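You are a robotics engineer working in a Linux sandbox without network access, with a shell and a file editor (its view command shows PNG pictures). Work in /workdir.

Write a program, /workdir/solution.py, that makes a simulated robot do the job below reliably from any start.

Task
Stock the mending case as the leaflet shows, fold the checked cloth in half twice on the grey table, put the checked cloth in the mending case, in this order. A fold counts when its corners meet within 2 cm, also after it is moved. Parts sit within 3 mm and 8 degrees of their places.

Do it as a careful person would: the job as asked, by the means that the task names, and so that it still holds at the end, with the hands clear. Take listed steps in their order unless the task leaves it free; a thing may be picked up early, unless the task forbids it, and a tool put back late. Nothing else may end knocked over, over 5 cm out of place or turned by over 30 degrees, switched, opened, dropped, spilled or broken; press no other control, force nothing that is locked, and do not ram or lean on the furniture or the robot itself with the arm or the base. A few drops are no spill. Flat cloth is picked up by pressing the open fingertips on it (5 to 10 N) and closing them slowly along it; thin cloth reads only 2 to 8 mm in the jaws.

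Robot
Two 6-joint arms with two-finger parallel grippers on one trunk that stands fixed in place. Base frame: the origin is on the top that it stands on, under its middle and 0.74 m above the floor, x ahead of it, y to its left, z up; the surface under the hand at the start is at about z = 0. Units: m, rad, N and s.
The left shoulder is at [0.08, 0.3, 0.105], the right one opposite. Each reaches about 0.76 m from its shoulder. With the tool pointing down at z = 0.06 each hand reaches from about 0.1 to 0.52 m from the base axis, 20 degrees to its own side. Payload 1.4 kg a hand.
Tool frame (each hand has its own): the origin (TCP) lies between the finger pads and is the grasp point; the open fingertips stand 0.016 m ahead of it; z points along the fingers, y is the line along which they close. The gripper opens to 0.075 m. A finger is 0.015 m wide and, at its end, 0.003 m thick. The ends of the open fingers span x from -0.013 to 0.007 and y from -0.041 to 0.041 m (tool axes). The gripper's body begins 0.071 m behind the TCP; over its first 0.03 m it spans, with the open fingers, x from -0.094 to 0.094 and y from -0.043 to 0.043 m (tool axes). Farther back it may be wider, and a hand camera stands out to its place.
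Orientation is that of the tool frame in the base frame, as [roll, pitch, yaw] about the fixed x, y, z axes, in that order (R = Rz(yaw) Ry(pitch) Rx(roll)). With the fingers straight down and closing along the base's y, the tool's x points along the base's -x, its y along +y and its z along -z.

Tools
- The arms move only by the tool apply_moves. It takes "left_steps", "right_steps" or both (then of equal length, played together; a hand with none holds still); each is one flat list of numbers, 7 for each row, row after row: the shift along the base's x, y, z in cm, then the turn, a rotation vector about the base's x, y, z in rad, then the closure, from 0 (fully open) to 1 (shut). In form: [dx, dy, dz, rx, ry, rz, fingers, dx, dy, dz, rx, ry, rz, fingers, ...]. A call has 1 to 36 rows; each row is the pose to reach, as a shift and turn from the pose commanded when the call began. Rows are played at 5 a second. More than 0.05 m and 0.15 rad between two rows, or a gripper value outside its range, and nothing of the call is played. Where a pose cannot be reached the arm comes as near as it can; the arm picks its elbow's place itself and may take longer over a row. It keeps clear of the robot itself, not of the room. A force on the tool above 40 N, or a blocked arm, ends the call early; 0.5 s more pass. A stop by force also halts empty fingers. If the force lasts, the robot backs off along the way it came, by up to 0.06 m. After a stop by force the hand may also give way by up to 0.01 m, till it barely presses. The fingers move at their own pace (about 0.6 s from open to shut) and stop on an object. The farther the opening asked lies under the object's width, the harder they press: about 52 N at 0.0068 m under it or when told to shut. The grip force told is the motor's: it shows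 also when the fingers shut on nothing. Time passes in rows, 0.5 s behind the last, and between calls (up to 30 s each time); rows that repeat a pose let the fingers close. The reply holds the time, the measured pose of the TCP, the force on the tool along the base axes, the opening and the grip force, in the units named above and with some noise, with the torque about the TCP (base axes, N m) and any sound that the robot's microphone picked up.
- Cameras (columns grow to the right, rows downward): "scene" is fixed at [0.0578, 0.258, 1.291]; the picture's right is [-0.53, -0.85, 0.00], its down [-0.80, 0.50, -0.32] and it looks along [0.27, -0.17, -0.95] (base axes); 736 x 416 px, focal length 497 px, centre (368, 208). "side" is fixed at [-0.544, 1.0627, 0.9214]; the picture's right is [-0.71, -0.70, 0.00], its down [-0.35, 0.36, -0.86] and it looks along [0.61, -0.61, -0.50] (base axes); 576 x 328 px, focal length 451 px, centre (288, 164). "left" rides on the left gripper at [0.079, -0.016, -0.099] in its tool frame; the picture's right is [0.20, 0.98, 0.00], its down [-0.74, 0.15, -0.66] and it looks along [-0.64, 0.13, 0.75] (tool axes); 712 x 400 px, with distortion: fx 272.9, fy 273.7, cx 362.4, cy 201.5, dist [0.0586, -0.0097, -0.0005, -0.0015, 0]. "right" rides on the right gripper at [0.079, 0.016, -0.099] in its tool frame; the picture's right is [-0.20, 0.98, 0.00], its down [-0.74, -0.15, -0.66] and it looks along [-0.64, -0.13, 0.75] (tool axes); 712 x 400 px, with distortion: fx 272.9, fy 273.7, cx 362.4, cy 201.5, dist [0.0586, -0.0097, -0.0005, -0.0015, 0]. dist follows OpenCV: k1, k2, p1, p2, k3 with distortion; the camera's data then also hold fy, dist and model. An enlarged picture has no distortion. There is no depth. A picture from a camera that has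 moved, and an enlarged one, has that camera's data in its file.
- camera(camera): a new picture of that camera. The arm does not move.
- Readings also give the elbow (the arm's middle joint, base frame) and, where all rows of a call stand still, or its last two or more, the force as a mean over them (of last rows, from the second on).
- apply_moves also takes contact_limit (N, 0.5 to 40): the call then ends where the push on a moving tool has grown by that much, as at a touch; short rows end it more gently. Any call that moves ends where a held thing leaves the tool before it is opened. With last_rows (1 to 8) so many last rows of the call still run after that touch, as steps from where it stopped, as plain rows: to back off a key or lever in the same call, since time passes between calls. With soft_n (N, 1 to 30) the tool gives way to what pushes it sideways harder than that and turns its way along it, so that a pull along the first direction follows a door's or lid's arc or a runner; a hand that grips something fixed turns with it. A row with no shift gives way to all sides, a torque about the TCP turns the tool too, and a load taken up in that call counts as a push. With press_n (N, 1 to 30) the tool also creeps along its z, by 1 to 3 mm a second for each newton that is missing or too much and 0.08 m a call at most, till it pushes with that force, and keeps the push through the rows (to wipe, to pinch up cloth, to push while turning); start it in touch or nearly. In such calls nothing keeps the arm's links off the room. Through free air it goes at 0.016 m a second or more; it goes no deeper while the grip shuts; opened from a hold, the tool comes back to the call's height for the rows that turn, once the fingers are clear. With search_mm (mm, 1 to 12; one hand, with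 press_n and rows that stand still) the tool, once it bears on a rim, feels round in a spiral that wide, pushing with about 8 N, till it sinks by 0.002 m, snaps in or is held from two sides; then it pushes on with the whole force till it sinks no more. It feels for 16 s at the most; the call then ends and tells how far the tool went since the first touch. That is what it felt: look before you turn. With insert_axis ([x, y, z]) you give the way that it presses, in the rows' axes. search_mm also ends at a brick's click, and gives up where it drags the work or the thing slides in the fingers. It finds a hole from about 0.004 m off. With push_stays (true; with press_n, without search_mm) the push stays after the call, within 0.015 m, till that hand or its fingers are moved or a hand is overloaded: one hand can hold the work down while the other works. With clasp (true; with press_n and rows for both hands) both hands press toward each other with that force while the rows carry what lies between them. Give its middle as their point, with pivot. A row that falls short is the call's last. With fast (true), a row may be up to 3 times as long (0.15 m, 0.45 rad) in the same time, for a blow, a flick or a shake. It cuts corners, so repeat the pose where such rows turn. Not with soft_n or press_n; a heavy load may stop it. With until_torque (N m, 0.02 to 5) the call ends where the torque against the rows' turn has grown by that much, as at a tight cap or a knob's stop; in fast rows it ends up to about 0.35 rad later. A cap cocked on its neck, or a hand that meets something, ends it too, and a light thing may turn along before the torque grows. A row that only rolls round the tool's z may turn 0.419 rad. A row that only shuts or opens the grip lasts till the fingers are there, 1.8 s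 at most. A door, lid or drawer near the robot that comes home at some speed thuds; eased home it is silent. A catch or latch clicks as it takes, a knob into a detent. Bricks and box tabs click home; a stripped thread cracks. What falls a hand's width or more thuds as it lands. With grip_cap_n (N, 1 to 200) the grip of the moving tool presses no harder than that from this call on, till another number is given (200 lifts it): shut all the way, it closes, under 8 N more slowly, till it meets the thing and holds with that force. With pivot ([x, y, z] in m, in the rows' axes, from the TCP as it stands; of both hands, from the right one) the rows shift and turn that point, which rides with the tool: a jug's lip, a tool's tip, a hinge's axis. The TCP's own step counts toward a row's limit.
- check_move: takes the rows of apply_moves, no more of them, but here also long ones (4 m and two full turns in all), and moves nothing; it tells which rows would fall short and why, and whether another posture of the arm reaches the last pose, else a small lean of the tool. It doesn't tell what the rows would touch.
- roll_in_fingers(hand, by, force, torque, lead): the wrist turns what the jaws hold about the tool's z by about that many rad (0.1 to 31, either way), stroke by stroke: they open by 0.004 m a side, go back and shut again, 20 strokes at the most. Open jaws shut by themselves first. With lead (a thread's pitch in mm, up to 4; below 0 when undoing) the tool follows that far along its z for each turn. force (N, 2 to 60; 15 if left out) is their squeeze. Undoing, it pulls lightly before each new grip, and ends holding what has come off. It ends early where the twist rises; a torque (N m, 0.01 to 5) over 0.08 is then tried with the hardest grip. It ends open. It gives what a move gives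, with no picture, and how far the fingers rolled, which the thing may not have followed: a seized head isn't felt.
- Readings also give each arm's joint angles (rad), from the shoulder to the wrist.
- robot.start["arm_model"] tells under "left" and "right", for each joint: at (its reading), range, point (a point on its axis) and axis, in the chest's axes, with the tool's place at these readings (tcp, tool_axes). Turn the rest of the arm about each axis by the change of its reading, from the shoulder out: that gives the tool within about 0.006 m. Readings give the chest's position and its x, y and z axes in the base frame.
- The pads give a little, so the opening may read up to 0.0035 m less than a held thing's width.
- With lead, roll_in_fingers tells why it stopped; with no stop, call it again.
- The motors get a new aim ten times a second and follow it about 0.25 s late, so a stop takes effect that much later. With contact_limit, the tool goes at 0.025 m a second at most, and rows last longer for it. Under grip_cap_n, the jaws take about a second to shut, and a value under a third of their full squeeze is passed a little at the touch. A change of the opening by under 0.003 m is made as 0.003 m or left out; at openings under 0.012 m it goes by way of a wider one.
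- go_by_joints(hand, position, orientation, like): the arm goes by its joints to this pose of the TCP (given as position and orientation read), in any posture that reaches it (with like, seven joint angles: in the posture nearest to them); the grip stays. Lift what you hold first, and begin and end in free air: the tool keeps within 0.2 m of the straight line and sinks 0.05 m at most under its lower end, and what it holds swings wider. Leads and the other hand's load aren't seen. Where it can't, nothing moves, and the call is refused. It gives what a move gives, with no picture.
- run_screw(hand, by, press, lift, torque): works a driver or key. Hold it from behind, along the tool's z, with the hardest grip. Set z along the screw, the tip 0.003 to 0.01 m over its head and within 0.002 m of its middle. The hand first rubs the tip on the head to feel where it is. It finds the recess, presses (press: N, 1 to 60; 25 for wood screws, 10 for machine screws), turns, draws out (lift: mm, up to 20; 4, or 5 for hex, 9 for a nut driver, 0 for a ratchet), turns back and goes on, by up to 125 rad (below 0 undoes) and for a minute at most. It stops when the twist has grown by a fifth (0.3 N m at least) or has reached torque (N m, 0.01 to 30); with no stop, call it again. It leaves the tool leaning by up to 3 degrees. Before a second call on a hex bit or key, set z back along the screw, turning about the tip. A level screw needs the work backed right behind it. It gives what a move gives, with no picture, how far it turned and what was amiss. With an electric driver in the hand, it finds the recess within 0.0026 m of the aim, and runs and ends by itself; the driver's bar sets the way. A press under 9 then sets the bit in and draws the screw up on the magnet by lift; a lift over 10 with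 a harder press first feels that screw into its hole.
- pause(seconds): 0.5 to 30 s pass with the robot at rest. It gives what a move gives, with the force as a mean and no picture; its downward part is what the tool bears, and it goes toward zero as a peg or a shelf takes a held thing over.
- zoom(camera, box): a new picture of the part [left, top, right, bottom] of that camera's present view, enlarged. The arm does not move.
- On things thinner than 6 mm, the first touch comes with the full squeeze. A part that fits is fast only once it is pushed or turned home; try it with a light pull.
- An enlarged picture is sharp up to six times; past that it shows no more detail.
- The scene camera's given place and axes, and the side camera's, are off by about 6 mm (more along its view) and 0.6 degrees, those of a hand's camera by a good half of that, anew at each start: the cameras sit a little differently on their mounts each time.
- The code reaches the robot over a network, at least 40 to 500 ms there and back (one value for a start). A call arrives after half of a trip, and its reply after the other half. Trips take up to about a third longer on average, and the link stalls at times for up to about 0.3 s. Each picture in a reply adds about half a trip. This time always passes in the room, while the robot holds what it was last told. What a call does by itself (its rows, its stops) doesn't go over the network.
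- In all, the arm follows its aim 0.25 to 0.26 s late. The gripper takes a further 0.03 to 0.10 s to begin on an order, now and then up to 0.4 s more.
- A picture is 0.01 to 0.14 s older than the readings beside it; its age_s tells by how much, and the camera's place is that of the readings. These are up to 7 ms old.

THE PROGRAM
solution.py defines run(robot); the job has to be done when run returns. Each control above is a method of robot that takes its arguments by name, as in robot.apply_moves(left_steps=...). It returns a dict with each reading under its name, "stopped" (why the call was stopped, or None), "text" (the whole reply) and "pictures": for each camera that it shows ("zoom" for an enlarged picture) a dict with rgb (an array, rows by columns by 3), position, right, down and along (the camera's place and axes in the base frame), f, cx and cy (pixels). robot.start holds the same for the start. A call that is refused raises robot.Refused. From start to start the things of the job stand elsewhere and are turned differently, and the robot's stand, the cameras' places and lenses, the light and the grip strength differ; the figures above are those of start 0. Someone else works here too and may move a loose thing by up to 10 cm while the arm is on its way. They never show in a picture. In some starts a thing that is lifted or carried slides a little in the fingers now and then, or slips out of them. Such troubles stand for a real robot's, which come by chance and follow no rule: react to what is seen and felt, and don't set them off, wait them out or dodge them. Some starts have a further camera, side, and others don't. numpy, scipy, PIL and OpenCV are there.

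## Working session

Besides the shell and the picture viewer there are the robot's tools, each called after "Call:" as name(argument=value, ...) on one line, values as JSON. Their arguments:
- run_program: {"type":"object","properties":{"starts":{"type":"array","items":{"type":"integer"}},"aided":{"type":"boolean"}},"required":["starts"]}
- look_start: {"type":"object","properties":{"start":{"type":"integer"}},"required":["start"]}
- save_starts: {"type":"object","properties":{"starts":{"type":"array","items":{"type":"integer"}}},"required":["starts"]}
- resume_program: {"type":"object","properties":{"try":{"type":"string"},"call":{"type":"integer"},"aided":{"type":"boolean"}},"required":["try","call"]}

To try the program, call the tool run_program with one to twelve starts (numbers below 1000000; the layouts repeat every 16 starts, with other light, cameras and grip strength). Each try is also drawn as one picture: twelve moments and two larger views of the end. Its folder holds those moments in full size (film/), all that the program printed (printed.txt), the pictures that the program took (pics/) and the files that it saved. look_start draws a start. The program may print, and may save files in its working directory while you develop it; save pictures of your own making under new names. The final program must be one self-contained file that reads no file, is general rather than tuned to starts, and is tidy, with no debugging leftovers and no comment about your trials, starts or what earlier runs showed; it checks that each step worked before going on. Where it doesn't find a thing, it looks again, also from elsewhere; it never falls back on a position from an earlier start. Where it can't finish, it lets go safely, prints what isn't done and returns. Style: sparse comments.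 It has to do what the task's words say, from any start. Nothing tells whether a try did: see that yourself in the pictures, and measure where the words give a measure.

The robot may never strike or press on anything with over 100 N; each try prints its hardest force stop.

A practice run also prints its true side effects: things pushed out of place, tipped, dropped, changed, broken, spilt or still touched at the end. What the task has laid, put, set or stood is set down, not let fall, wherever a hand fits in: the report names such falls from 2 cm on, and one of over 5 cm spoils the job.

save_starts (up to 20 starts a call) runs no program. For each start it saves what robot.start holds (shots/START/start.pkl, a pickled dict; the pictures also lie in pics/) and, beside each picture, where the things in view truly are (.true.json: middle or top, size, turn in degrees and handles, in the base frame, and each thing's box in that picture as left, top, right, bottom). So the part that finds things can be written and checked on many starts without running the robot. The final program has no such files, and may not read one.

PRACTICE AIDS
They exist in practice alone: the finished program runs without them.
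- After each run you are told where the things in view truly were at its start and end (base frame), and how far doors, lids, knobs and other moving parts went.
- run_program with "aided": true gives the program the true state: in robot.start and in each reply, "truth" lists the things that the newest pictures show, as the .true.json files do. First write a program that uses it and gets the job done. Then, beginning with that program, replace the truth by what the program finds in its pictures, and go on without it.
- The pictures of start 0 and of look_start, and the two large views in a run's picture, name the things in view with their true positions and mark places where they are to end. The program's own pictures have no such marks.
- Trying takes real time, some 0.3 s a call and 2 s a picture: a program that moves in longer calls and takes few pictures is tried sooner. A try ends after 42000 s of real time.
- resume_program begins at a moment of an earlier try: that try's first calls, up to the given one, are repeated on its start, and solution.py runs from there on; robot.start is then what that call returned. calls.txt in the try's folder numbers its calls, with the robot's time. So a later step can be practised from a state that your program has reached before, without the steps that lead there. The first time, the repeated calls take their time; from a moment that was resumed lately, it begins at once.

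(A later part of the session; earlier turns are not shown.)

```bash
cd /workdir && cat src/7_cloth.py
```

```text
# -------------------------------------------------------- seeing the cloth

CLOTH, LAYER = .333, .00105
CHECK = CLOTH / 20


def cloth_evidence(views, points, doubt=.2, favour=1):
    """Above zero where the views show blue at the points, below zero where they show none. Near views count more."""
    points, evidence = points + 2 * LAYER * Z, np.zeros(points.shape[:-1])
    for view in views:
        pixels, weight = view.project(points), view.eye[2] / ((points - view.eye) ** 2).sum(-1)
        evidence += weight ** favour * (lookup(view.blueness, pixels) - doubt) * view.shows(pixels)
    return evidence


class Sheet:
    """The rectangle round the cloth, and the share of it that the cloth fills."""

    def __init__(self, frame, size, filled=1.):
        self.frame, self.size, self.filled = frame, np.array(size), filled
    def __repr__(self): return f'sheet {np.round(place(self.frame)[:2] * 1000)} {heading(self.frame[:3, 0]):.2f} {np.round(self.size * 1000)} {self.filled:.2f}'  #D

    def folds(self, play=.04, filled=.78):
        """How often the cloth is folded in half; None if its outline fits no such folds."""
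        halved = self.size < .75 * CLOTH
        return halved.sum() if self.filled > filled and (abs(self.size - CLOTH / (1 + halved)) < play).all() else None

    def points(self, spare=0.):
        return apply(self.frame, grid(*[np.linspace(-half, half, 12) for half in self.size / 2 + spare], [0]))

    def edges(self):
        """For each edge: a frame in its middle with x inward, and the cloth's length and width from there."""
        return [(self.frame @ pose(0 * Z, rot(i * PI / 2 * Z)) @ pose(-self.size[i % 2] / 2 * X), *np.roll(self.size, i))
                for i in range(4)]

    def corners(self):
        return [edge @ pose(-width / 2 * Y) for edge, _, width in self.edges()]

    def facing(self, direction):
        """The same rectangle with its x axis as near to the direction as can be, and across it if it is a strip."""
        edge, *size = max(self.edges(), key=lambda each: (each[1] < .75 * each[2], each[0][:3, 0] @ direction))
        return Sheet(pose(place(self.frame), edge), size, self.filled)

    def arc(self, drift, turn):
        """Closely spaced motions that drift and turn the cloth evenly; the drift turns along with the cloth."""
        middle = place(self.frame)
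        shares = np.pad(np.linspace(0, 1, int((norm(drift) + .11 * abs(turn)) / .011) + 2), 2, 'edge')
        chords = (shares * np.sinc(shares * turn / 2 / PI))[:, None] * (rot(np.outer(shares * turn / 2, Z)) @ drift)
        return pose(middle + chords, rot(np.outer(shares * turn, Z))) @ pose(-middle)

    def tows(self, drift, turn):
        """Spots by which to tow the cloth so that friction turns it as asked, each with the drift that fits it.

        A long stretch of cloth that is pushed ahead of the spot would pleat.
        """
        middle = place(self.frame)
        rests, spots = (self.points(spare) - middle for spare in (-.01, -.035))
        drifts = drift + grid(span(.24, .01), span(.24, .01), [0])
        drags = unit(drifts[:, None] + turn * np.cross(Z, rests))
        force, moment = drags.mean(1), np.cross(rests, drags)[..., 2:].mean(1)
        off_line = abs(force @ np.cross(Z, spots).T - moment) / (norm(force)[:, None] + 1e-6)
        lead = unit(force) @ spots.T
        pushed = (unit(force) @ rests.T).max(1, keepdims=True) - lead
        misfit = norm(drifts - drift)[:, None] + 5 * off_line + .2 * abs(lead - .04) + 2 * np.maximum(pushed - .13, 0)
        return zip(misfit.min(0), middle + spots, drifts[misfit.argmin(0)])


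def find_sheet(views, room, direction):
    def patch_areas(mask):
        _, labels, stats, _ = cv2.connectedComponentsWithStats(mask)
        return mask * stats[labels, cv2.CC_STAT_AREA] * step ** 2

    step = .0015
    along_x, along_y = span(TABLE_HALF[0], step), span(TABLE_HALF[1], step)
    points = room.grounded(apply(room.table, grid(along_x, along_y, [0]))).reshape(len(along_x), -1, 3)
    blue = (cloth_evidence(views, points, favour=3) > 0).astype(np.uint8)
    blue[blue > 0] = body_distance(points[blue > 0] + .01 * Z) > .01
    blue = cv2.morphologyEx(blue, cv2.MORPH_OPEN, np.ones((3, 3)))
    blue[patch_areas(blue) < .0001] = 0
    areas = patch_areas(cv2.morphologyEx(blue, cv2.MORPH_CLOSE, cv2.getStructuringElement(cv2.MORPH_ELLIPSE, (31, 31))))
    if areas.max() < .004:
        return None
    middle, size, degrees = cv2.minAreaRect(points[areas == areas.max(), :2].astype(np.float32))
    return Sheet(planar(np.array([*middle, np.radians(degrees)])), size, areas.max() / np.prod(size)).facing(direction)


def find_corner(views, guess, along, across, reach=.03):
    """The corner near the guess from which the cloth extends along and across; None if there is none."""
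    for outside, inside, step, turns in ((reach + .02, reach + .04, .002, span(.24, .06)), (.032, .06, .0008, span(.15, .025))):
        steps = np.arange(-outside, inside, step)
        fits = []
        for turn in turns:
            axes = np.array([along, across]) @ rot(turn * Z).T
            evidence = cloth_evidence(views, guess + grid(steps, steps) @ axes, .08).reshape(len(steps), -1) * step ** 2
            sums = evidence[::-1, ::-1].cumsum(0).cumsum(1)[::-1, ::-1]
            offset = steps[[*np.unravel_index(sums.argmax(), sums.shape)]] - step / 2
            fits.append((sums.max() - evidence.clip(0).sum(), (evidence > 0).sum() * step ** 2, offset, axes))
        _, area, offset, (along, across) = max(fits, key=lambda fit: fit[0])
        if area < .0004 or offset.min() < .006 - outside:
            return None
        guess = guess + offset @ [along, across]
    return guess


def stripe_phase(view, spot, along):
    """The phase at the spot of the stripes that cross this direction, as a unit complex number; 0 if none show."""
    offsets = grid(span(.046, .002), span(.022, .002))
    pixels = view.project(spot + offsets @ [along, np.cross(Z, along)])
    weights = np.exp(-norm(offsets / [.018, .009]) ** 2 / 2) * view.shows(pixels) + 1e-9
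    shades = lookup(view.tints[1] - view.tints[0], pixels)
    turns, scales = grid(np.arange(-.8, .41, .04), np.arange(.8, 1.3, .04)).T
    waves = np.exp(1j * PI / CHECK * offsets @ (scales * [np.cos(turns), np.sin(turns)]))
    fits = weights * (shades - np.average(shades, weights=weights)) @ waves / weights.sum()
    best = fits[abs(fits).argmax()]
    return best / abs(best) if abs(best) > .04 else 0


# ----------------------------------------------------------------- folding

PEAK_FORCE, PIN_FORCE = 18, 3.5
T = {}  #D


def squeeze(rig, poses, opening, shut=.001, cap=200):
    """Shut the fingers slowly while the hands take the poses given for each opening."""
    openings = np.r_[np.linspace(opening, .012, 10)[1:], np.full(8, shut)]
    for _ in range(4):
        try:
            return rig.play({arm: ([posed(max(each, .01)) for each in openings], openings)
                             for arm, posed in poses.items()}, grip_cap_n=cap)
        except Stopped as stop:
            # Cloth that gives way between the fingers is reported as a lost hold.
            if 'left the tool' not in str(stop):
                raise
            openings = openings[openings <= max(shut, *(arm.gap for arm in poses))]


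class Fold:
    """Both hands pinch up the far end of the cloth and bring it onto the other end."""

    def __init__(self, rig, sheet):
        self.rig, self.arms = rig, rig.arms
        edge, _, width = min(sheet.edges(), key=lambda each: each[0][0, 0])
        self.onward = edge[:3, 0]
        self.corners = {arm: place(edge) - width / 2 * self.inward(arm) for arm in self.arms}
        self.insets, self.splays = dict(zip(self.arms, self.INSETS)), dict(zip(self.arms, self.SPLAYS))

    def inward(self, arm):
        return np.cross(Z, self.onward) * (1 if arm is self.rig.left else -1)

    def tool(self, arm, onward, height, tilt=0., opening=0.):
        """The pose with the rear fingertip at this place from the hand's corner; a tilt points the fingers back."""
        turn = rot(tilt * np.cross(Z, self.onward))
        matrix = turn @ hand_down(heading(self.inward(arm)), self.splays[arm])
        point = self.corners[arm] + self.insets[arm] * self.inward(arm) + onward * self.onward
        return at_tip(point + (height + .006 * abs(matrix[2, 0])) * Z + opening / 2 * turn @ self.onward, matrix)

    def go(self, *stops, arms=None, step=.012, opening=None):
        self.rig.carry({arm: [self.tool(arm, *stop) for stop in stops] for arm in arms or self.arms}, step, opening)

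    def see_corners(self, arms, toward, reach=.03):
        overview = self.rig.look(np.vstack([corner + grid([-.1, .1], [-.1, .1], [0]) for corner in self.corners.values()]))
        for arm in arms:
            corner = find_corner([arm.look(), overview], self.corners[arm], toward * self.onward, self.inward(arm), reach)
            dev_corner(arm, corner)  #D
            if corner is None:
                raise Trouble('a corner of the cloth is not where it should be')
            self.corners[arm] = corner

    def spacing(self):
        return norm(self.corners[self.rig.left] - self.corners[self.rig.right])

    def square_up(self, middle, onward):
        spacing, self.onward = self.spacing() + self.STRETCH, onward
        self.corners = {arm: middle - spacing / 2 * self.inward(arm) for arm in self.arms}

    def within_reach(self):
        """Splay the hands as far as they need to reach their corners; returns whether that is enough."""
        for arm in self.arms:
            while not arm.reaches(np.array([self.tool(arm, self.FARTHEST, height) for height in (-.01, .02)]), .08).all():
                self.splays[arm] += .04
                if self.splays[arm] > .82:
                    return False
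        return True

    def take_up(self):
        arms = self.arms
        for arm in arms:
            arm.set_opening(.04)
            arm.travel(*arm.leaning([shifted(self.tool(arm, .05, .05), -.07 * (self.LAYERS - 1) * self.inward(arm))]))
        for attempt in range(4):
            self.pinch(arms, attempt)
            dev('GAP', *[arm.gap * 1000 for arm in self.arms])  #D
            arms = self.missed()
            if not arms:
                return
        raise Trouble('the fingers did not catch the cloth')

    def missed(self):
        return [arm for arm in self.arms if arm.gap < 1.2 * LAYER]

    def pinch(self, arms, attempt):
        """Gather the edge between one fingertip on the cloth and one that sweeps in from beside it."""
        depths = dict(zip(self.arms, np.add(self.DEPTHS, .002 * attempt)))
        opening = max(depths.values()) + .008

        def tool(arm, height, gap):
            if self.LAYERS == 1:
                return self.tool(arm, depths[arm] - opening, height, -.03, gap)
            return self.tool(arm, depths[arm], height, -.0022 / max(gap, .025), -gap)

        def pressed(arm, gap):
            return arm.pressing(shifted(tool(arm, 0, gap), self.LEAD * self.onward), self.FORCE, self.PUSH * self.onward)

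        for arm in arms:
            arm.set_opening(opening)
        self.rig.carry({arm: [tool(arm, .04, opening)] for arm in arms})
        self.see_corners(arms, 1)
        self.within_reach()
        for arm in arms:
            arm.settle(tool(arm, .002 + .005 * self.LAYERS, opening))
        self.rig.play({arm: ([arm.pressing(tool(arm, 0, opening), self.FORCE * share) for share in (0, .3, .6, 1, 1)], None)
                       for arm in arms})
        dev_now(self.rig, 'pressed'); dev_look(arms)  #D
        self.rig.play({arm: ([pressed(arm, opening)], None) for arm in arms})
        dev_now(self.rig, 'loaded')  #D
        squeeze(self.rig, {arm: partial(pressed, arm) for arm in arms}, opening)
        dev_now(self.rig, 'shut'); dev_look(arms)  #D
        self.rig.carry({arm: [shifted(arm.tool, height * Z) for height in (0, .012)] for arm in arms}, .006)

    def settle(self, *stop):
        for arm in self.arms:
            arm.settle(self.tool(arm, *stop), .008)

    def pin_and_open(self, onward, toward, opening, arms):
        """Hold the cloth down with one finger while the other one opens, a little higher, onward or back."""
        openings = np.r_[0, 0, np.linspace(0, opening, 7)]
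        forces = np.minimum(2 * np.arange(9), PIN_FORCE)
        self.rig.play({arm: ([arm.pressing(self.tool(arm, onward + min(toward, 0) * gap, 0, -.07 * toward, gap), force)
                              for gap, force in zip(openings, forces)], openings) for arm in arms})
        self.rig.carry({arm: [shifted(arm.tool, height * Z) for height in (.006, .05)] for arm in arms}, .008)
        dev_now(self.rig, 'open')  #D

    def stroke(self, onward, toward, length):
        self.go(*[(onward - .012, .05, -.08 * toward)] * 3, opening=0)
        self.go((onward - .012, .014, -.08 * toward), (onward, .008, -.08 * toward), step=.008)
        self.pin_and_open(onward, toward, length, self.arms)

    def leave(self):
        self.rig.carry({arm: [shifted(arm.goal, .02 * Z), shifted(arm.goal, .05 * Z - .06 * self.inward(arm))] for arm in self.arms})
        [arm.look() for arm in self.arms]  #D


class FirstFold(Fold):
    """The cloth is lifted and laid down turned over, so that the crease left by the pinch ends up lying flat."""
    LAYERS, INSETS, DEPTHS, SPLAYS, STRETCH = 1, (.021, .021), (.032, .032), (.15, .15), .011
    FORCE, LEAD, PUSH, FARTHEST = 9, 0, 0, -.016
    SHORT, SKEW, ALONG = .016, .019, .009

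    def aim_at_other_end(self):
        """Take the corners of the lying end as the goal, as far as the spacing of the held ones allows."""
        (left, right), spacing = self.arms, self.spacing()
        self.see_corners(self.arms, 1, .05)
        dev_held(self.arms); dev_now(self.rig, 'aimed')  #D
        self.corners[right] = self.corners[right] + self.SKEW * self.onward
        across = unit(self.corners[right] - self.corners[left])
        middle = (self.corners[left] + self.corners[right]) / 2 + self.ALONG * across
        self.onward = np.cross(across, Z)
        self.corners = {left: middle - spacing / 2 * across, right: middle + spacing / 2 * across}
        self.within_reach()

    def make(self, beside):
        self.take_up()
        self.go((.02, .08, .1), (.02, .16, .4))
        self.square_up(beside + [.47, .19, 0], -X)
        self.go((.01, .27, .8), (.01, .34, 1.1), (.01, .34, 1.1))
        self.rig.call('pause', seconds=4)
        dev_now(self.rig, 'hanging')  #D
        self.splays = dict(zip(self.arms, self.SPLAYS))
        self.go((.02, .322, 1.05), (.075, .29, .8), (.2, .16, .3))
        dev_now(self.rig, 'trailing'); dev_look(self.arms)  #D
        self.corners = {arm: corner + .045 * self.onward for arm, corner in self.corners.items()}
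        self.go((.115, .12, .1), (.06, .06))
        short = self.SHORT
        self.aim_at_other_end()
        arc = [(short + back, height) for back, height in ((.028, .06), (.011, .032), (.009, .03))]
< truncated lines 289-429 >
...-.095)]


def astride(corner, lean, inward, height, gap):
    """The pose over a corner with the inner fingertip at this place and the outer one a little lower."""
    turn = rot(-.003 / max(gap + .003, .024) * Y)
    return corner @ at_tip([inward, 0, height] - gap / 2 * turn @ X, turn @ hand_down(-PI / 2, lean))


class Folder:
    """Folds the cloth and lays it in the case."""

    def __init__(self, rig):
        self.rig, self.room, self.failures = rig, rig.room, 0
        self.sheet = self.peak = self.depth = None
        self.beside = max(self.tray[1, 3] + .15, .55 * self.tray[1, 3] + .08) * Y

    @property
    def tray(self):
        return self.room.case @ pose(TRAY_MIDDLE, rot(PI / 2 * Z))

    def survey(self):
        """See all of the cloth, with a hand camera too where the scene camera's sight is blocked or too slanting."""
        rig = self.rig
        unseen = area = self.sheet.points(.04) if self.sheet else self.room.free_spots(.05)
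        direction, views = self.sheet.frame[:3, 0] if self.sheet else X, []
        for attempt in range(6):
            if attempt < 2:
                rig.stand_aside(area)
                views = [rig.look(area + .3 * (area - area.mean(0)))]
            else:
                views += self.look_closer(unseen)
            self.sheet = find_sheet(views, self.room, direction)
            unseen = area = self.sheet.points(.015) if self.sheet else self.room.free_spots(.05)
            if self.sheet:
                steepness = unit(place(rig.scene.frame) - area.mean(0))[2]
                slanting = attempt < 3 and self.sheet.folds() != 0 and steepness < .85
                unseen = area[cloth_evidence(views[1:] if slanting else views, area) == 0]
                if len(unseen) <= .02 * attempt * len(area):
                    dev_cloth(self.sheet)  #D
                    return self.sheet
        raise Trouble('the cloth was not found')

    def look_closer(self, points):
        middle = points.mean(0)
        for arm in sorted(self.rig.arms, key=lambda arm: norm(middle - place(arm.root))):
            tools = np.concatenate([arm.viewpoints(point, (.24, .42), 150, .025)
                                    for point in self.rig.random.choice(points, 16)])
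            tools = tools[tools[:, 2, 3] > .12]
            steepness = np.minimum(unit(place(tools @ arm.mount) - middle)[:, 2], .92)
            costs = .01 * arm.effort(tools) - arm.sees(tools, points).mean(1) - steepness
            with suppress(Trouble):
                arm.go_to_any(tools[np.argsort(costs)])
                return [arm.look(arms=[arm.other])]
        return []

    def slides(self, goal, turn):
        """Fingertip spots, drift and turn of slides toward the goal, best first. An open cloth needs both hands."""
        rig, sheet, middle = self.rig, self.sheet, place(self.sheet.frame)
        long = sheet.size > .75 * CLOTH
        across = Y if long.all() else sheet.frame[:3, long.argmax()] * np.sign(sheet.frame[1, long.argmax()])
        choices = []
        for part, detour in product(turn * np.array([1, .75, .5, 0]), np.outer([0, .014, .04], abs(turn) * (X + .6 * Y))):
            drift = rot(-part / 2 * Z) @ (goal + detour - middle) / np.sinc(part / 2 / PI)
            left_over = .12 * abs(turn - part) + .5 * norm(detour)
            if long.any():
                lead = .06 * unit(drift)[0] * long.all()
                choices += [(left_over + abs(ahead - lead) / 2, dict(zip(rig.arms, middle + ahead * X + np.outer([.12, -.12], across))),
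                             drift, part) for ahead in span(.06 if long.all() else .03, .03)]
            if not long.all():
                choices += [(left_over + misfit + .01 * norm(spot - place(arm.root)), {arm: spot}, fitting, part)
                            for misfit, spot, fitting in sheet.tows(drift, part) for arm in rig.arms]
        return [choice[1:] for choice in sorted(choices, key=lambda choice: choice[0])]

    def plan_slides(self, goal, turn):
        """The cloth's motions and the hands' ways for the slides that there is room for."""
        def room_round(points):
            return np.minimum(self.room.distance(points), body_distance(points)).min()

        def ways_for(arm, points, turns):
            for twist in (0, .5, -.5, 1, -1):
                yaws = heading(arm.outward(points.mean(0))) + turns - turns.mean() + twist
                way = np.array(arm.leaning(at_tip(points, hand_down(yaws))))
                if arm.clearance(shifted(way, (.01 + points[0, 2]) * Z), 0, alone=True).min() > .012:
                    yield way

        def apart(ways):
            joints = [backward(arm.root, way) for arm, way in zip(self.rig.arms, ways)]
            return min(self.rig.left.apart(*joints).min(), .04) if ways[1:] else .04

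        area, offered = self.sheet.points(-.008) + .012 * Z, []
        for spots, drift, part in self.slides(goal, turn):
            if offered.count(set(spots)) == (2 if self.sheet.folds() else 5):
                continue
            motions = self.sheet.arc(drift, part)
            tracks = {arm: self.room.grounded(apply(motions, [spot])[:, 0]) for arm, spot in spots.items()}
            if any(abs(norm(flat(track - place(arm.root))) - .39).max() > .2 for arm, track in tracks.items()):
                continue
            if room_round(apply(motions, area)) < min(room_round(area) - .005, .005):
                continue
            ways = max(product(*(ways_for(arm, track, heading(motions[:, :3, 0])) for arm, track in tracks.items())),
                       key=apart, default=None)
            if ways and apart(ways) > .02:
                offered.append(set(spots))
                yield motions, dict(zip(spots, ways))

    def slide(self, goal, turn):
        """Slide the cloth along an arc under the fingertips."""
        rig = self.rig
        for motions, ways in self.plan_slides(goal, turn):
            with suppress(Trouble):
                for arm in rig.arms:
                    if arm not in ways:
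                        arm.stand_aside(apply(motions[::4], self.sheet.points(.05)).reshape(-1, 3))
                for arm, way in ways.items():
                    arm.set_opening(0)
                    arm.travel(arm.raised(way[0], .05))
                if rig.allows({arm: [*way, arm.raised(way[-1], .06)] for arm, way in ways.items()}):
                    break
        else:
            raise Trouble('there is no room to slide the cloth')
        rig.carry({arm: [shifted(way[0], .01 * Z)] for arm, way in ways.items()})
        try:
            rig.play({arm: ([arm.pressing(tool, min(2 * row, 3)) for row, tool in enumerate(way)], None)
                      for arm, way in ways.items()})
        finally:
            distances = sum(norm(flat(tip(way[:-3]) - tip(arm.tool))) for arm, way in ways.items())
            self.sheet.frame = motions[distances.argmin()] @ self.sheet.frame
        between = np.mean([place(arm.root) for arm in ways], 0)
        rig.carry({arm: [shifted(way[-1], lift) for lift in (.014 * Z, .05 * Z + .13 * (place(arm.root) - between))]
                   for arm, way in ways.items()})
        dev('slide', goal, turn, *[arm.side for arm in ways], *[tip(w[[0, -1]])[:, :2].round(2).ravel() for w in ways.values()], 'expect', self.sheet)  #D
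        self.survey()

    def arrange(self, goal, yaw, play=.016):
        for attempt in range(7):
            turn = rotvec(pose(goal, rot(yaw * Z)) @ inverse(self.sheet.frame))[2]
            if max(.13 * abs(turn), norm(place(self.sheet.frame) - goal)) < play + .003 * attempt:
                return
            self.slide(goal, turn)
        raise Trouble('the cloth does not slide')

    def fold(self, kind):
        if kind is FirstFold:
            self.sheet = self.sheet.facing(X)
            self.arrange(self.beside + [.3, .16, 0], 0)
        else:
            # Where the case is near, the strip lies aslant, so that the right hand reaches it and lands clear of the case.
            slant = np.clip(4 * self.beside[1] + .2, 0, .22)
            self.arrange(np.array([.28 - .18 * slant, min(self.beside[1] + .14, .135), 0]), slant - PI / 2)
        fold = kind(self.rig, self.sheet)
        if not fold.within_reach():
            raise Trouble('the cloth is out of reach')
        dev('splays', *fold.splays.values()); save_state(self, self.rig, f'ready{kind.LAYERS}')  #D
        self.sheet = fold.make(self.beside)
        self.survey()

    def fold_twice(self):
        folds = self.survey().folds()
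        while folds != 2:
            if folds is None:
                raise Trouble('the cloth does not lie flat and square')
            self.fold((FirstFold, SecondFold)[folds])
            if self.sheet.folds() != folds + 1:
                raise Trouble('a fold did not come out right')
            save_state(self, self.rig, f'fold{folds + 1}')  #D
            folds += 1

    def pinch_peak(self, arm):
        """Take hold of the corner where both folds meet. Returns its frame, with x along the diagonal."""
        peak = min(self.sheet.corners(), key=lambda corner: norm(place(corner) - self.peak)) @ pose(0 * Z, rot(PI / 4 * Z))
        peak[:3, 3], opening = self.room.grounded(place(peak)), .053 + .004 * self.failures
        leans = np.arange(0, .9, .02)
        tools = astride(peak, leans, .045, .025, opening)
        lean = leans[(arm.reaches(tools, .08) + np.minimum(arm.clearance(tools, opening), .015)).argmax()]
        arm.set_opening(opening)
        arm.travel(*arm.leaning([astride(peak, lean, .045, .05, opening)]))
        spots = grid(np.arange(-.02, .06, .001), span(.03, .001), [.003])
        covered = spots[cloth_evidence([arm.look()], apply(peak, spots)) > 0, 0]
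        if len(covered) < 100 or covered[12] < -.015:
            raise Trouble('the folded cloth is not where it was seen')
        self.depth = depth = covered[12] + opening - .021
        dev('NOTE peak depth', depth * 1000)  #D
        arm.settle(astride(peak, lean, depth, .025, opening))
        arm.look()  #D
        arm.follow([arm.pressing(astride(peak, lean, depth, height, opening), share * PEAK_FORCE)
                    for height, share in ((.014, 0), (.008, 0), (.004, .3), (.004, .7), (.004, 1), (.004, 1))])
        squeeze(self.rig, {arm: lambda gap: arm.pressing(
            astride(peak, lean, depth + min(opening - gap, .01), .004, gap), PEAK_FORCE)}, opening, 0, 25)
        arm.look(); dev_cloth('shut')  #D
        with suppress(Stopped):
            self.rig.carry({arm: [shifted(arm.tool, height * Z) for height in (0, .035)]})
        dev('GAP', arm.gap * 1000); arm.look(); dev_cloth('lifted')  #D
        if arm.gap < .7 * LAYER:
            raise Trouble('the fingers did not catch the folded cloth')
        return peak

    def watch_case(self):
        follow_case(self.rig, [self.sheet.points(.02) + WALL_TOP * Z])

    def tow(self, peak, stop, height):
        """Tow the cloth by its peak to the stop, unless that lies behind. Returns the peak's new frame."""
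        if unit(flat(stop - place(peak))) @ peak[:3, 0] > .5 or norm(stop - place(peak)) < .005:
            return peak
        way = []
        for spot in np.linspace(flat(place(peak)) + stop * Z, stop, int(norm(stop - place(peak)) / .011) + 2)[1:]:
            peak = pose(spot, rot(heading(apply(peak, .15 * X) - spot) * Z))
            way.append(peak @ at_tip([self.depth - .007, 0, height], hand_down(-PI / 2)))
        try:
            self.rig.carry({self.rig.right: way})
        finally:
            self.peak = tip(self.rig.right.tool)
        self.sheet.frame = peak @ pose(CLOTH / 8 ** .5 * X, rot(-PI / 4 * Z))
        return peak

    def draw_in(self):
        """Tow the cloth over the side wall of the case, and swing it round so that it ends square to the tray."""
        rig, arm = self.rig, self.rig.right
        rig.left.stand_aside(grid(np.linspace(.1, .55, 8), np.linspace(-.4, .2, 12), [0]))
        peak = self.pinch_peak(arm)
        for stop in TOW_PATH + TOW_PATH[-1:]:
            before = self.tray
            self.watch_case()
            pushes_wall = place(inverse(before) @ self.tray)[0] < -.012
            dev('NOTE pushed', place(inverse(before) @ self.tray)[0] * 1000, pushes_wall)  #D
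            peak = self.tow(peak, apply(self.tray, [*stop, 0]), .083 if pushes_wall else .043)
        laid = shifted(arm.goal, apply(self.tray, [.002, .012, .013]) - flat(place(self.tray)) - tip(arm.goal) * Z)
        rig.carry({arm: [laid if arm.clearance([laid], .03)[0] > 0 else shifted(laid, .018 * Z)]})
        arm.look(); dev_cloth('laid'); dev('GAP', arm.gap * 1000, 'room', arm.clearance([laid], .03))  #D
        arm.follow([shifted(arm.goal, gap / 4 * Z) for gap in (.012, .02, .03)], [.012, .02, .03])
        arm.withdraw()

    def overhang(self):
        self.watch_case()
        square = Sheet(inverse(self.tray) @ self.sheet.frame, [CLOTH / 2] * 2)
        dev('NOTE overhang', (abs(square.points()[:, :2]).max() - (CASE_SIDE - WALL)) * 1000)  #D
        return abs(square.points()[:, :2]).max() - (CASE_SIDE - WALL)

    def stow(self):
        if self.failures:
            self.survey()
        if self.peak is None:
            self.rig.stand_aside(self.room.case_area())
            self.watch_case()
            self.arrange(flat(apply(self.tray, [.275, .02, 0])), heading(-self.tray[:3, 0]), .025)
            self.peak = apply(self.sheet.frame, CLOTH / 4 * (X + Y))
            save_state(self, self.rig, 'slid')  #D
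        if self.overhang() > .09:
            self.draw_in()
            self.survey()
        for _ in range(4):
            if self.overhang() < .004:
                return
            askew = heading((inverse(self.tray) @ self.sheet.frame)[:3, 0])
            self.slide(flat(place(self.tray)), PI / 4 - (askew + PI / 4) % (PI / 2))
        if self.overhang() > .01:
            raise Trouble('the cloth does not lie inside the case')

    def recover(self):
        """Lower what the hands hold, open them and lift them clear."""
        for arm in self.rig.arms:
            arm.retake_aim()
        holding = [arm for arm in self.rig.arms if arm.opening < .002 and arm.gap > .7 * LAYER]
        if holding:
            with suppress(*SETBACKS):
                self.rig.carry({arm: [shifted(arm.goal, min(.02 - tip(arm.goal)[2], 0) * Z)] for arm in holding})
        for arm in self.rig.arms:
            if arm in holding or tip(arm.tool)[2] < .04:
                with suppress(*SETBACKS):
                    arm.set_opening(max(arm.gap, .03))
                    arm.withdraw()

    def persist(self, step):
        for self.failures in range(5):
            try:
                return step()
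            except SETBACKS as trouble:
                dev('TROUBLE', trouble, [(x.name, x.lineno) for x in traceback.extract_tb(trouble.__traceback__)])  #D
                reason = trouble
                self.recover()
        raise reason
```

```bash
cd /workdir && sed -n 286,432p src/7_cloth.py
```

```text
        short = self.SHORT
        self.aim_at_other_end()
        arc = [(short + back, height) for back, height in ((.028, .06), (.011, .032), (.009, .03))]
        self.go(arc[0], arc[1], arc[1])
        self.aim_at_other_end()
        self.go(arc[2], (short + .002, .012))
        self.settle(short, .007)
        dev_now(self.rig, 'down'); dev_look(self.arms)  #D
        gaps = np.array([.008, .02, .035, .05, .05])
        self.rig.play({arm: ([self.tool(arm, short - .85 * gap, .008, 0, gap) for gap in gaps], gaps) for arm in self.arms})
        dev_now(self.rig, 'wide'); dev_look(self.arms)  #D
        self.go((short - .044, .04, 0, .05), step=.008)
        dev_now(self.rig, 'open'); dev_look(self.arms)  #D
        self.go(*[(short - .007, .04)] * 2, opening=0)
        self.settle(short - .007, .022)
        self.rig.play({arm: ([arm.pressing(self.tool(arm, short - .014 + height / 3, height), force) for height, force in
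                              ((.016, 0), (.012, 1), (.008, 2), (.004, 3), (.002, 4), (.002, 4), (.002, 0), (.01, 0))], None) for arm in self.arms})
        dev_now(self.rig, 'flat')  #D
        self.leave()
        return Sheet(pose(np.mean([*self.corners.values()], 0) - CLOTH / 4 * X), [CLOTH / 2, CLOTH])


class SecondFold(Fold):
    """The far end is turned over onto the near one. The right hand has the corners, the left one the first fold."""
    LAYERS, INSETS, DEPTHS, SPLAYS, STRETCH = 2, (.028, .032), (.03, .0285), (.6, .55), .005
    FORCE, LEAD, PUSH, FARTHEST = 14, .005, 2, 0
    TILT, LANDING = .35, -.0225
    CHECK, LIFT = (.03, .035), (.03, .08)
    HIGH = (-.17, .12, .1), (-.17, .17, .2)
    DOWN = (-.185, .115, .3), (-.15, .112, TILT), (-.11, .095, TILT), (-.085, .075, TILT)
    NEAR = (-.085, .05, TILT), (-.069, .035, TILT)

    def see_corners(self, arms, toward, reach=.03):
        """The raised first fold looks nearer to the other corner than it is."""
        super().see_corners(arms, toward, reach)
        left, right = self.arms
        if left in arms:
            width = (self.corners[left] - self.corners[right]) @ self.inward(right)
            dev('NOTE width', width * 1000)  #D
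            if abs(width - CLOTH / 2) > .04:
                raise Trouble('the folded cloth has not the width that it should have')
            self.corners[left] = self.corners[left] + (np.clip(width + .0165, .1645, .17) - width) * self.inward(right)

    def missed(self):
        """The right hand has also missed where the lower layer stays behind on the table."""
        right = self.rig.right
        self.go(*[self.CHECK] * 2)
        behind = tip(right.tool) + grid(span(.006, .002) - .026, span(.03, .002)) @ [self.onward, self.inward(right)]
        covered = (cloth_evidence([right.look()], self.rig.room.grounded(behind)) > 0).mean()
        dev('NOTE behind', covered); dev_now(self.rig, 'checked')  #D
        empty = super().missed()
        arms = [arm for arm in self.arms if arm in empty or arm is right and covered > .12]
        if arms:
            self.go((.026, .014), (.026, .006))
            self.pin_and_open(.03, -1, .042, arms)
        return arms

    def track_lying_end(self, reach=.03):
        """Follow the lying end, which the pull drags along and turns a little."""
        (left, right), before = self.arms, dict(self.corners)
        self.see_corners([right], -1, reach)
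        turn = rot((before[right] - self.corners[right]) @ self.inward(right) / CLOTH * Z)
        self.onward = turn @ self.onward
        self.corners[left] = self.corners[right] + turn @ (before[left] - before[right])

    def shortfall(self, sign):
        """How much less cloth than usual lies beyond the right fingers, as the stripes behind them tell."""
        right = self.rig.right
        spot = flat(tip(right.tool)) - .055 * self.onward - .008 * self.inward(right) + .016 * Z
        expected = 6 * (2.5 * LAYER - right.gap)
        phase = sign * stripe_phase(right.look(), spot, -self.onward) / np.exp(1j * PI * expected / CHECK)
        return expected + np.angle(phase + 1e-9) * CHECK / PI

    def pull_to_end(self):
        """Pull level, so that the new fold rolls on, and return where to land.

        An upper half that tows the lower one is lifted off it.
        """
        right, onward, towed, sign = self.rig.right, -.055, 0, None
        for _ in range(7):
            self.settle(onward, .021, self.TILT)
            before = self.corners[right]
            with suppress(Trouble):
                self.track_lying_end()
            if sign is None:
                second_stripe = self.corners[right] - .02 * self.onward + .025 * self.inward(right)
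                sign = -np.sign(stripe_phase(right.look(), second_stripe + 2 * LAYER * Z, -self.onward).real)
            landing = self.LANDING + .85 * self.shortfall(sign)
            moved = (self.corners[right] - before) @ self.onward
            onward, towed = onward - moved, towed + moved
            dev('NOTE roll', onward * 1000, moved * 1000, 'landing', landing * 1000, sign); dev_now(self.rig, 'pull')  #D
            if onward > landing - .004:
                break
            onward = min(onward + .02, landing)
            if towed > .011:
                self.go((-.058, .075, self.TILT), (-.048, .055, self.TILT), (min(onward, -.036), .033, self.TILT))
                towed = 0
        return landing

    def make(self, beside):
        self.take_up()
        self.go(self.LIFT)
        held = np.mean([*self.corners.values()], 0)
        middle = held + (.28 - held[0]) / self.onward[0] * self.onward
        self.square_up(middle + max(beside[1] + .13 - middle[1], 0) * Y, self.onward)
        dev('NOTE aside', (beside[1] + .13 - middle[1]) * 1000, heading(-self.onward))  #D
        self.splays = dict(zip(self.arms, (.68, .44)))
        dev_now(self.rig, 'lift'); dev_look(self.arms)  #D
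        self.go(*self.HIGH)
        dev_now(self.rig, 'high'); dev_look(self.arms)  #D
        self.go(*self.DOWN)
        dev_now(self.rig, 'low'); dev_look(self.arms)  #D
        self.track_lying_end(.05)
        self.insets = dict(zip(self.arms, np.add(self.INSETS, [-.002, .002])))
        dev_held(self.arms)  #D
        self.go(*self.NEAR)
        landing = self.pull_to_end()
        self.settle(landing, .01, self.TILT)
        dev_now(self.rig, 'down'); dev_step(self)  #D
        self.stroke_open(landing)
        self.leave()
        return Sheet(pose(self.corners[self.rig.right] + CLOTH / 4 * (X + Y)), [CLOTH / 2, CLOTH / 2])

    def stroke_open(self, onward):
        """Let go of the pinched ridge, which now lies folded back, and stroke it flat."""
        gaps = np.array([.008, .014, .02, .02])
        self.rig.play({arm: ([self.tool(arm, onward + gap / 2, .01, self.TILT, -gap) for gap in gaps], gaps) for arm in self.arms})
        dev_now(self.rig, 'wide')  #D
        self.go((onward + .022, .02, self.TILT, -.02), (onward + .035, .05, .2, -.02), step=.006)
        dev_now(self.rig, 'open'); dev_step(self)  #D
        left, right = self.arms
        self.insets = {left: .022, right: .042}
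        self.stroke(onward - .02, 1, .066)
        dev_step(self)  #D
        self.leave()
        self.see_corners([right], -1)
        right.stand_aside(self.corners[right] + grid(span(.12, .04), span(.12, .04), [0]))
        self.arms, self.corners[left], self.insets[left], self.splays[left] = [left], self.corners[right], 0, .1
        self.onward = rot(PI / 4 * Z) @ self.onward
        left.travel(self.tool(left, -.07, .05))
        self.stroke(-.058, 1, .072)


TOW_PATH = [(.11, -.015), (.07, -.01), (.035, -.005), (0, 0), (-.055, .018), (-.102, -.008), (-.106, -.055), (-.086, -.095)]


def astride(corner, lean, inward, height, gap):
```

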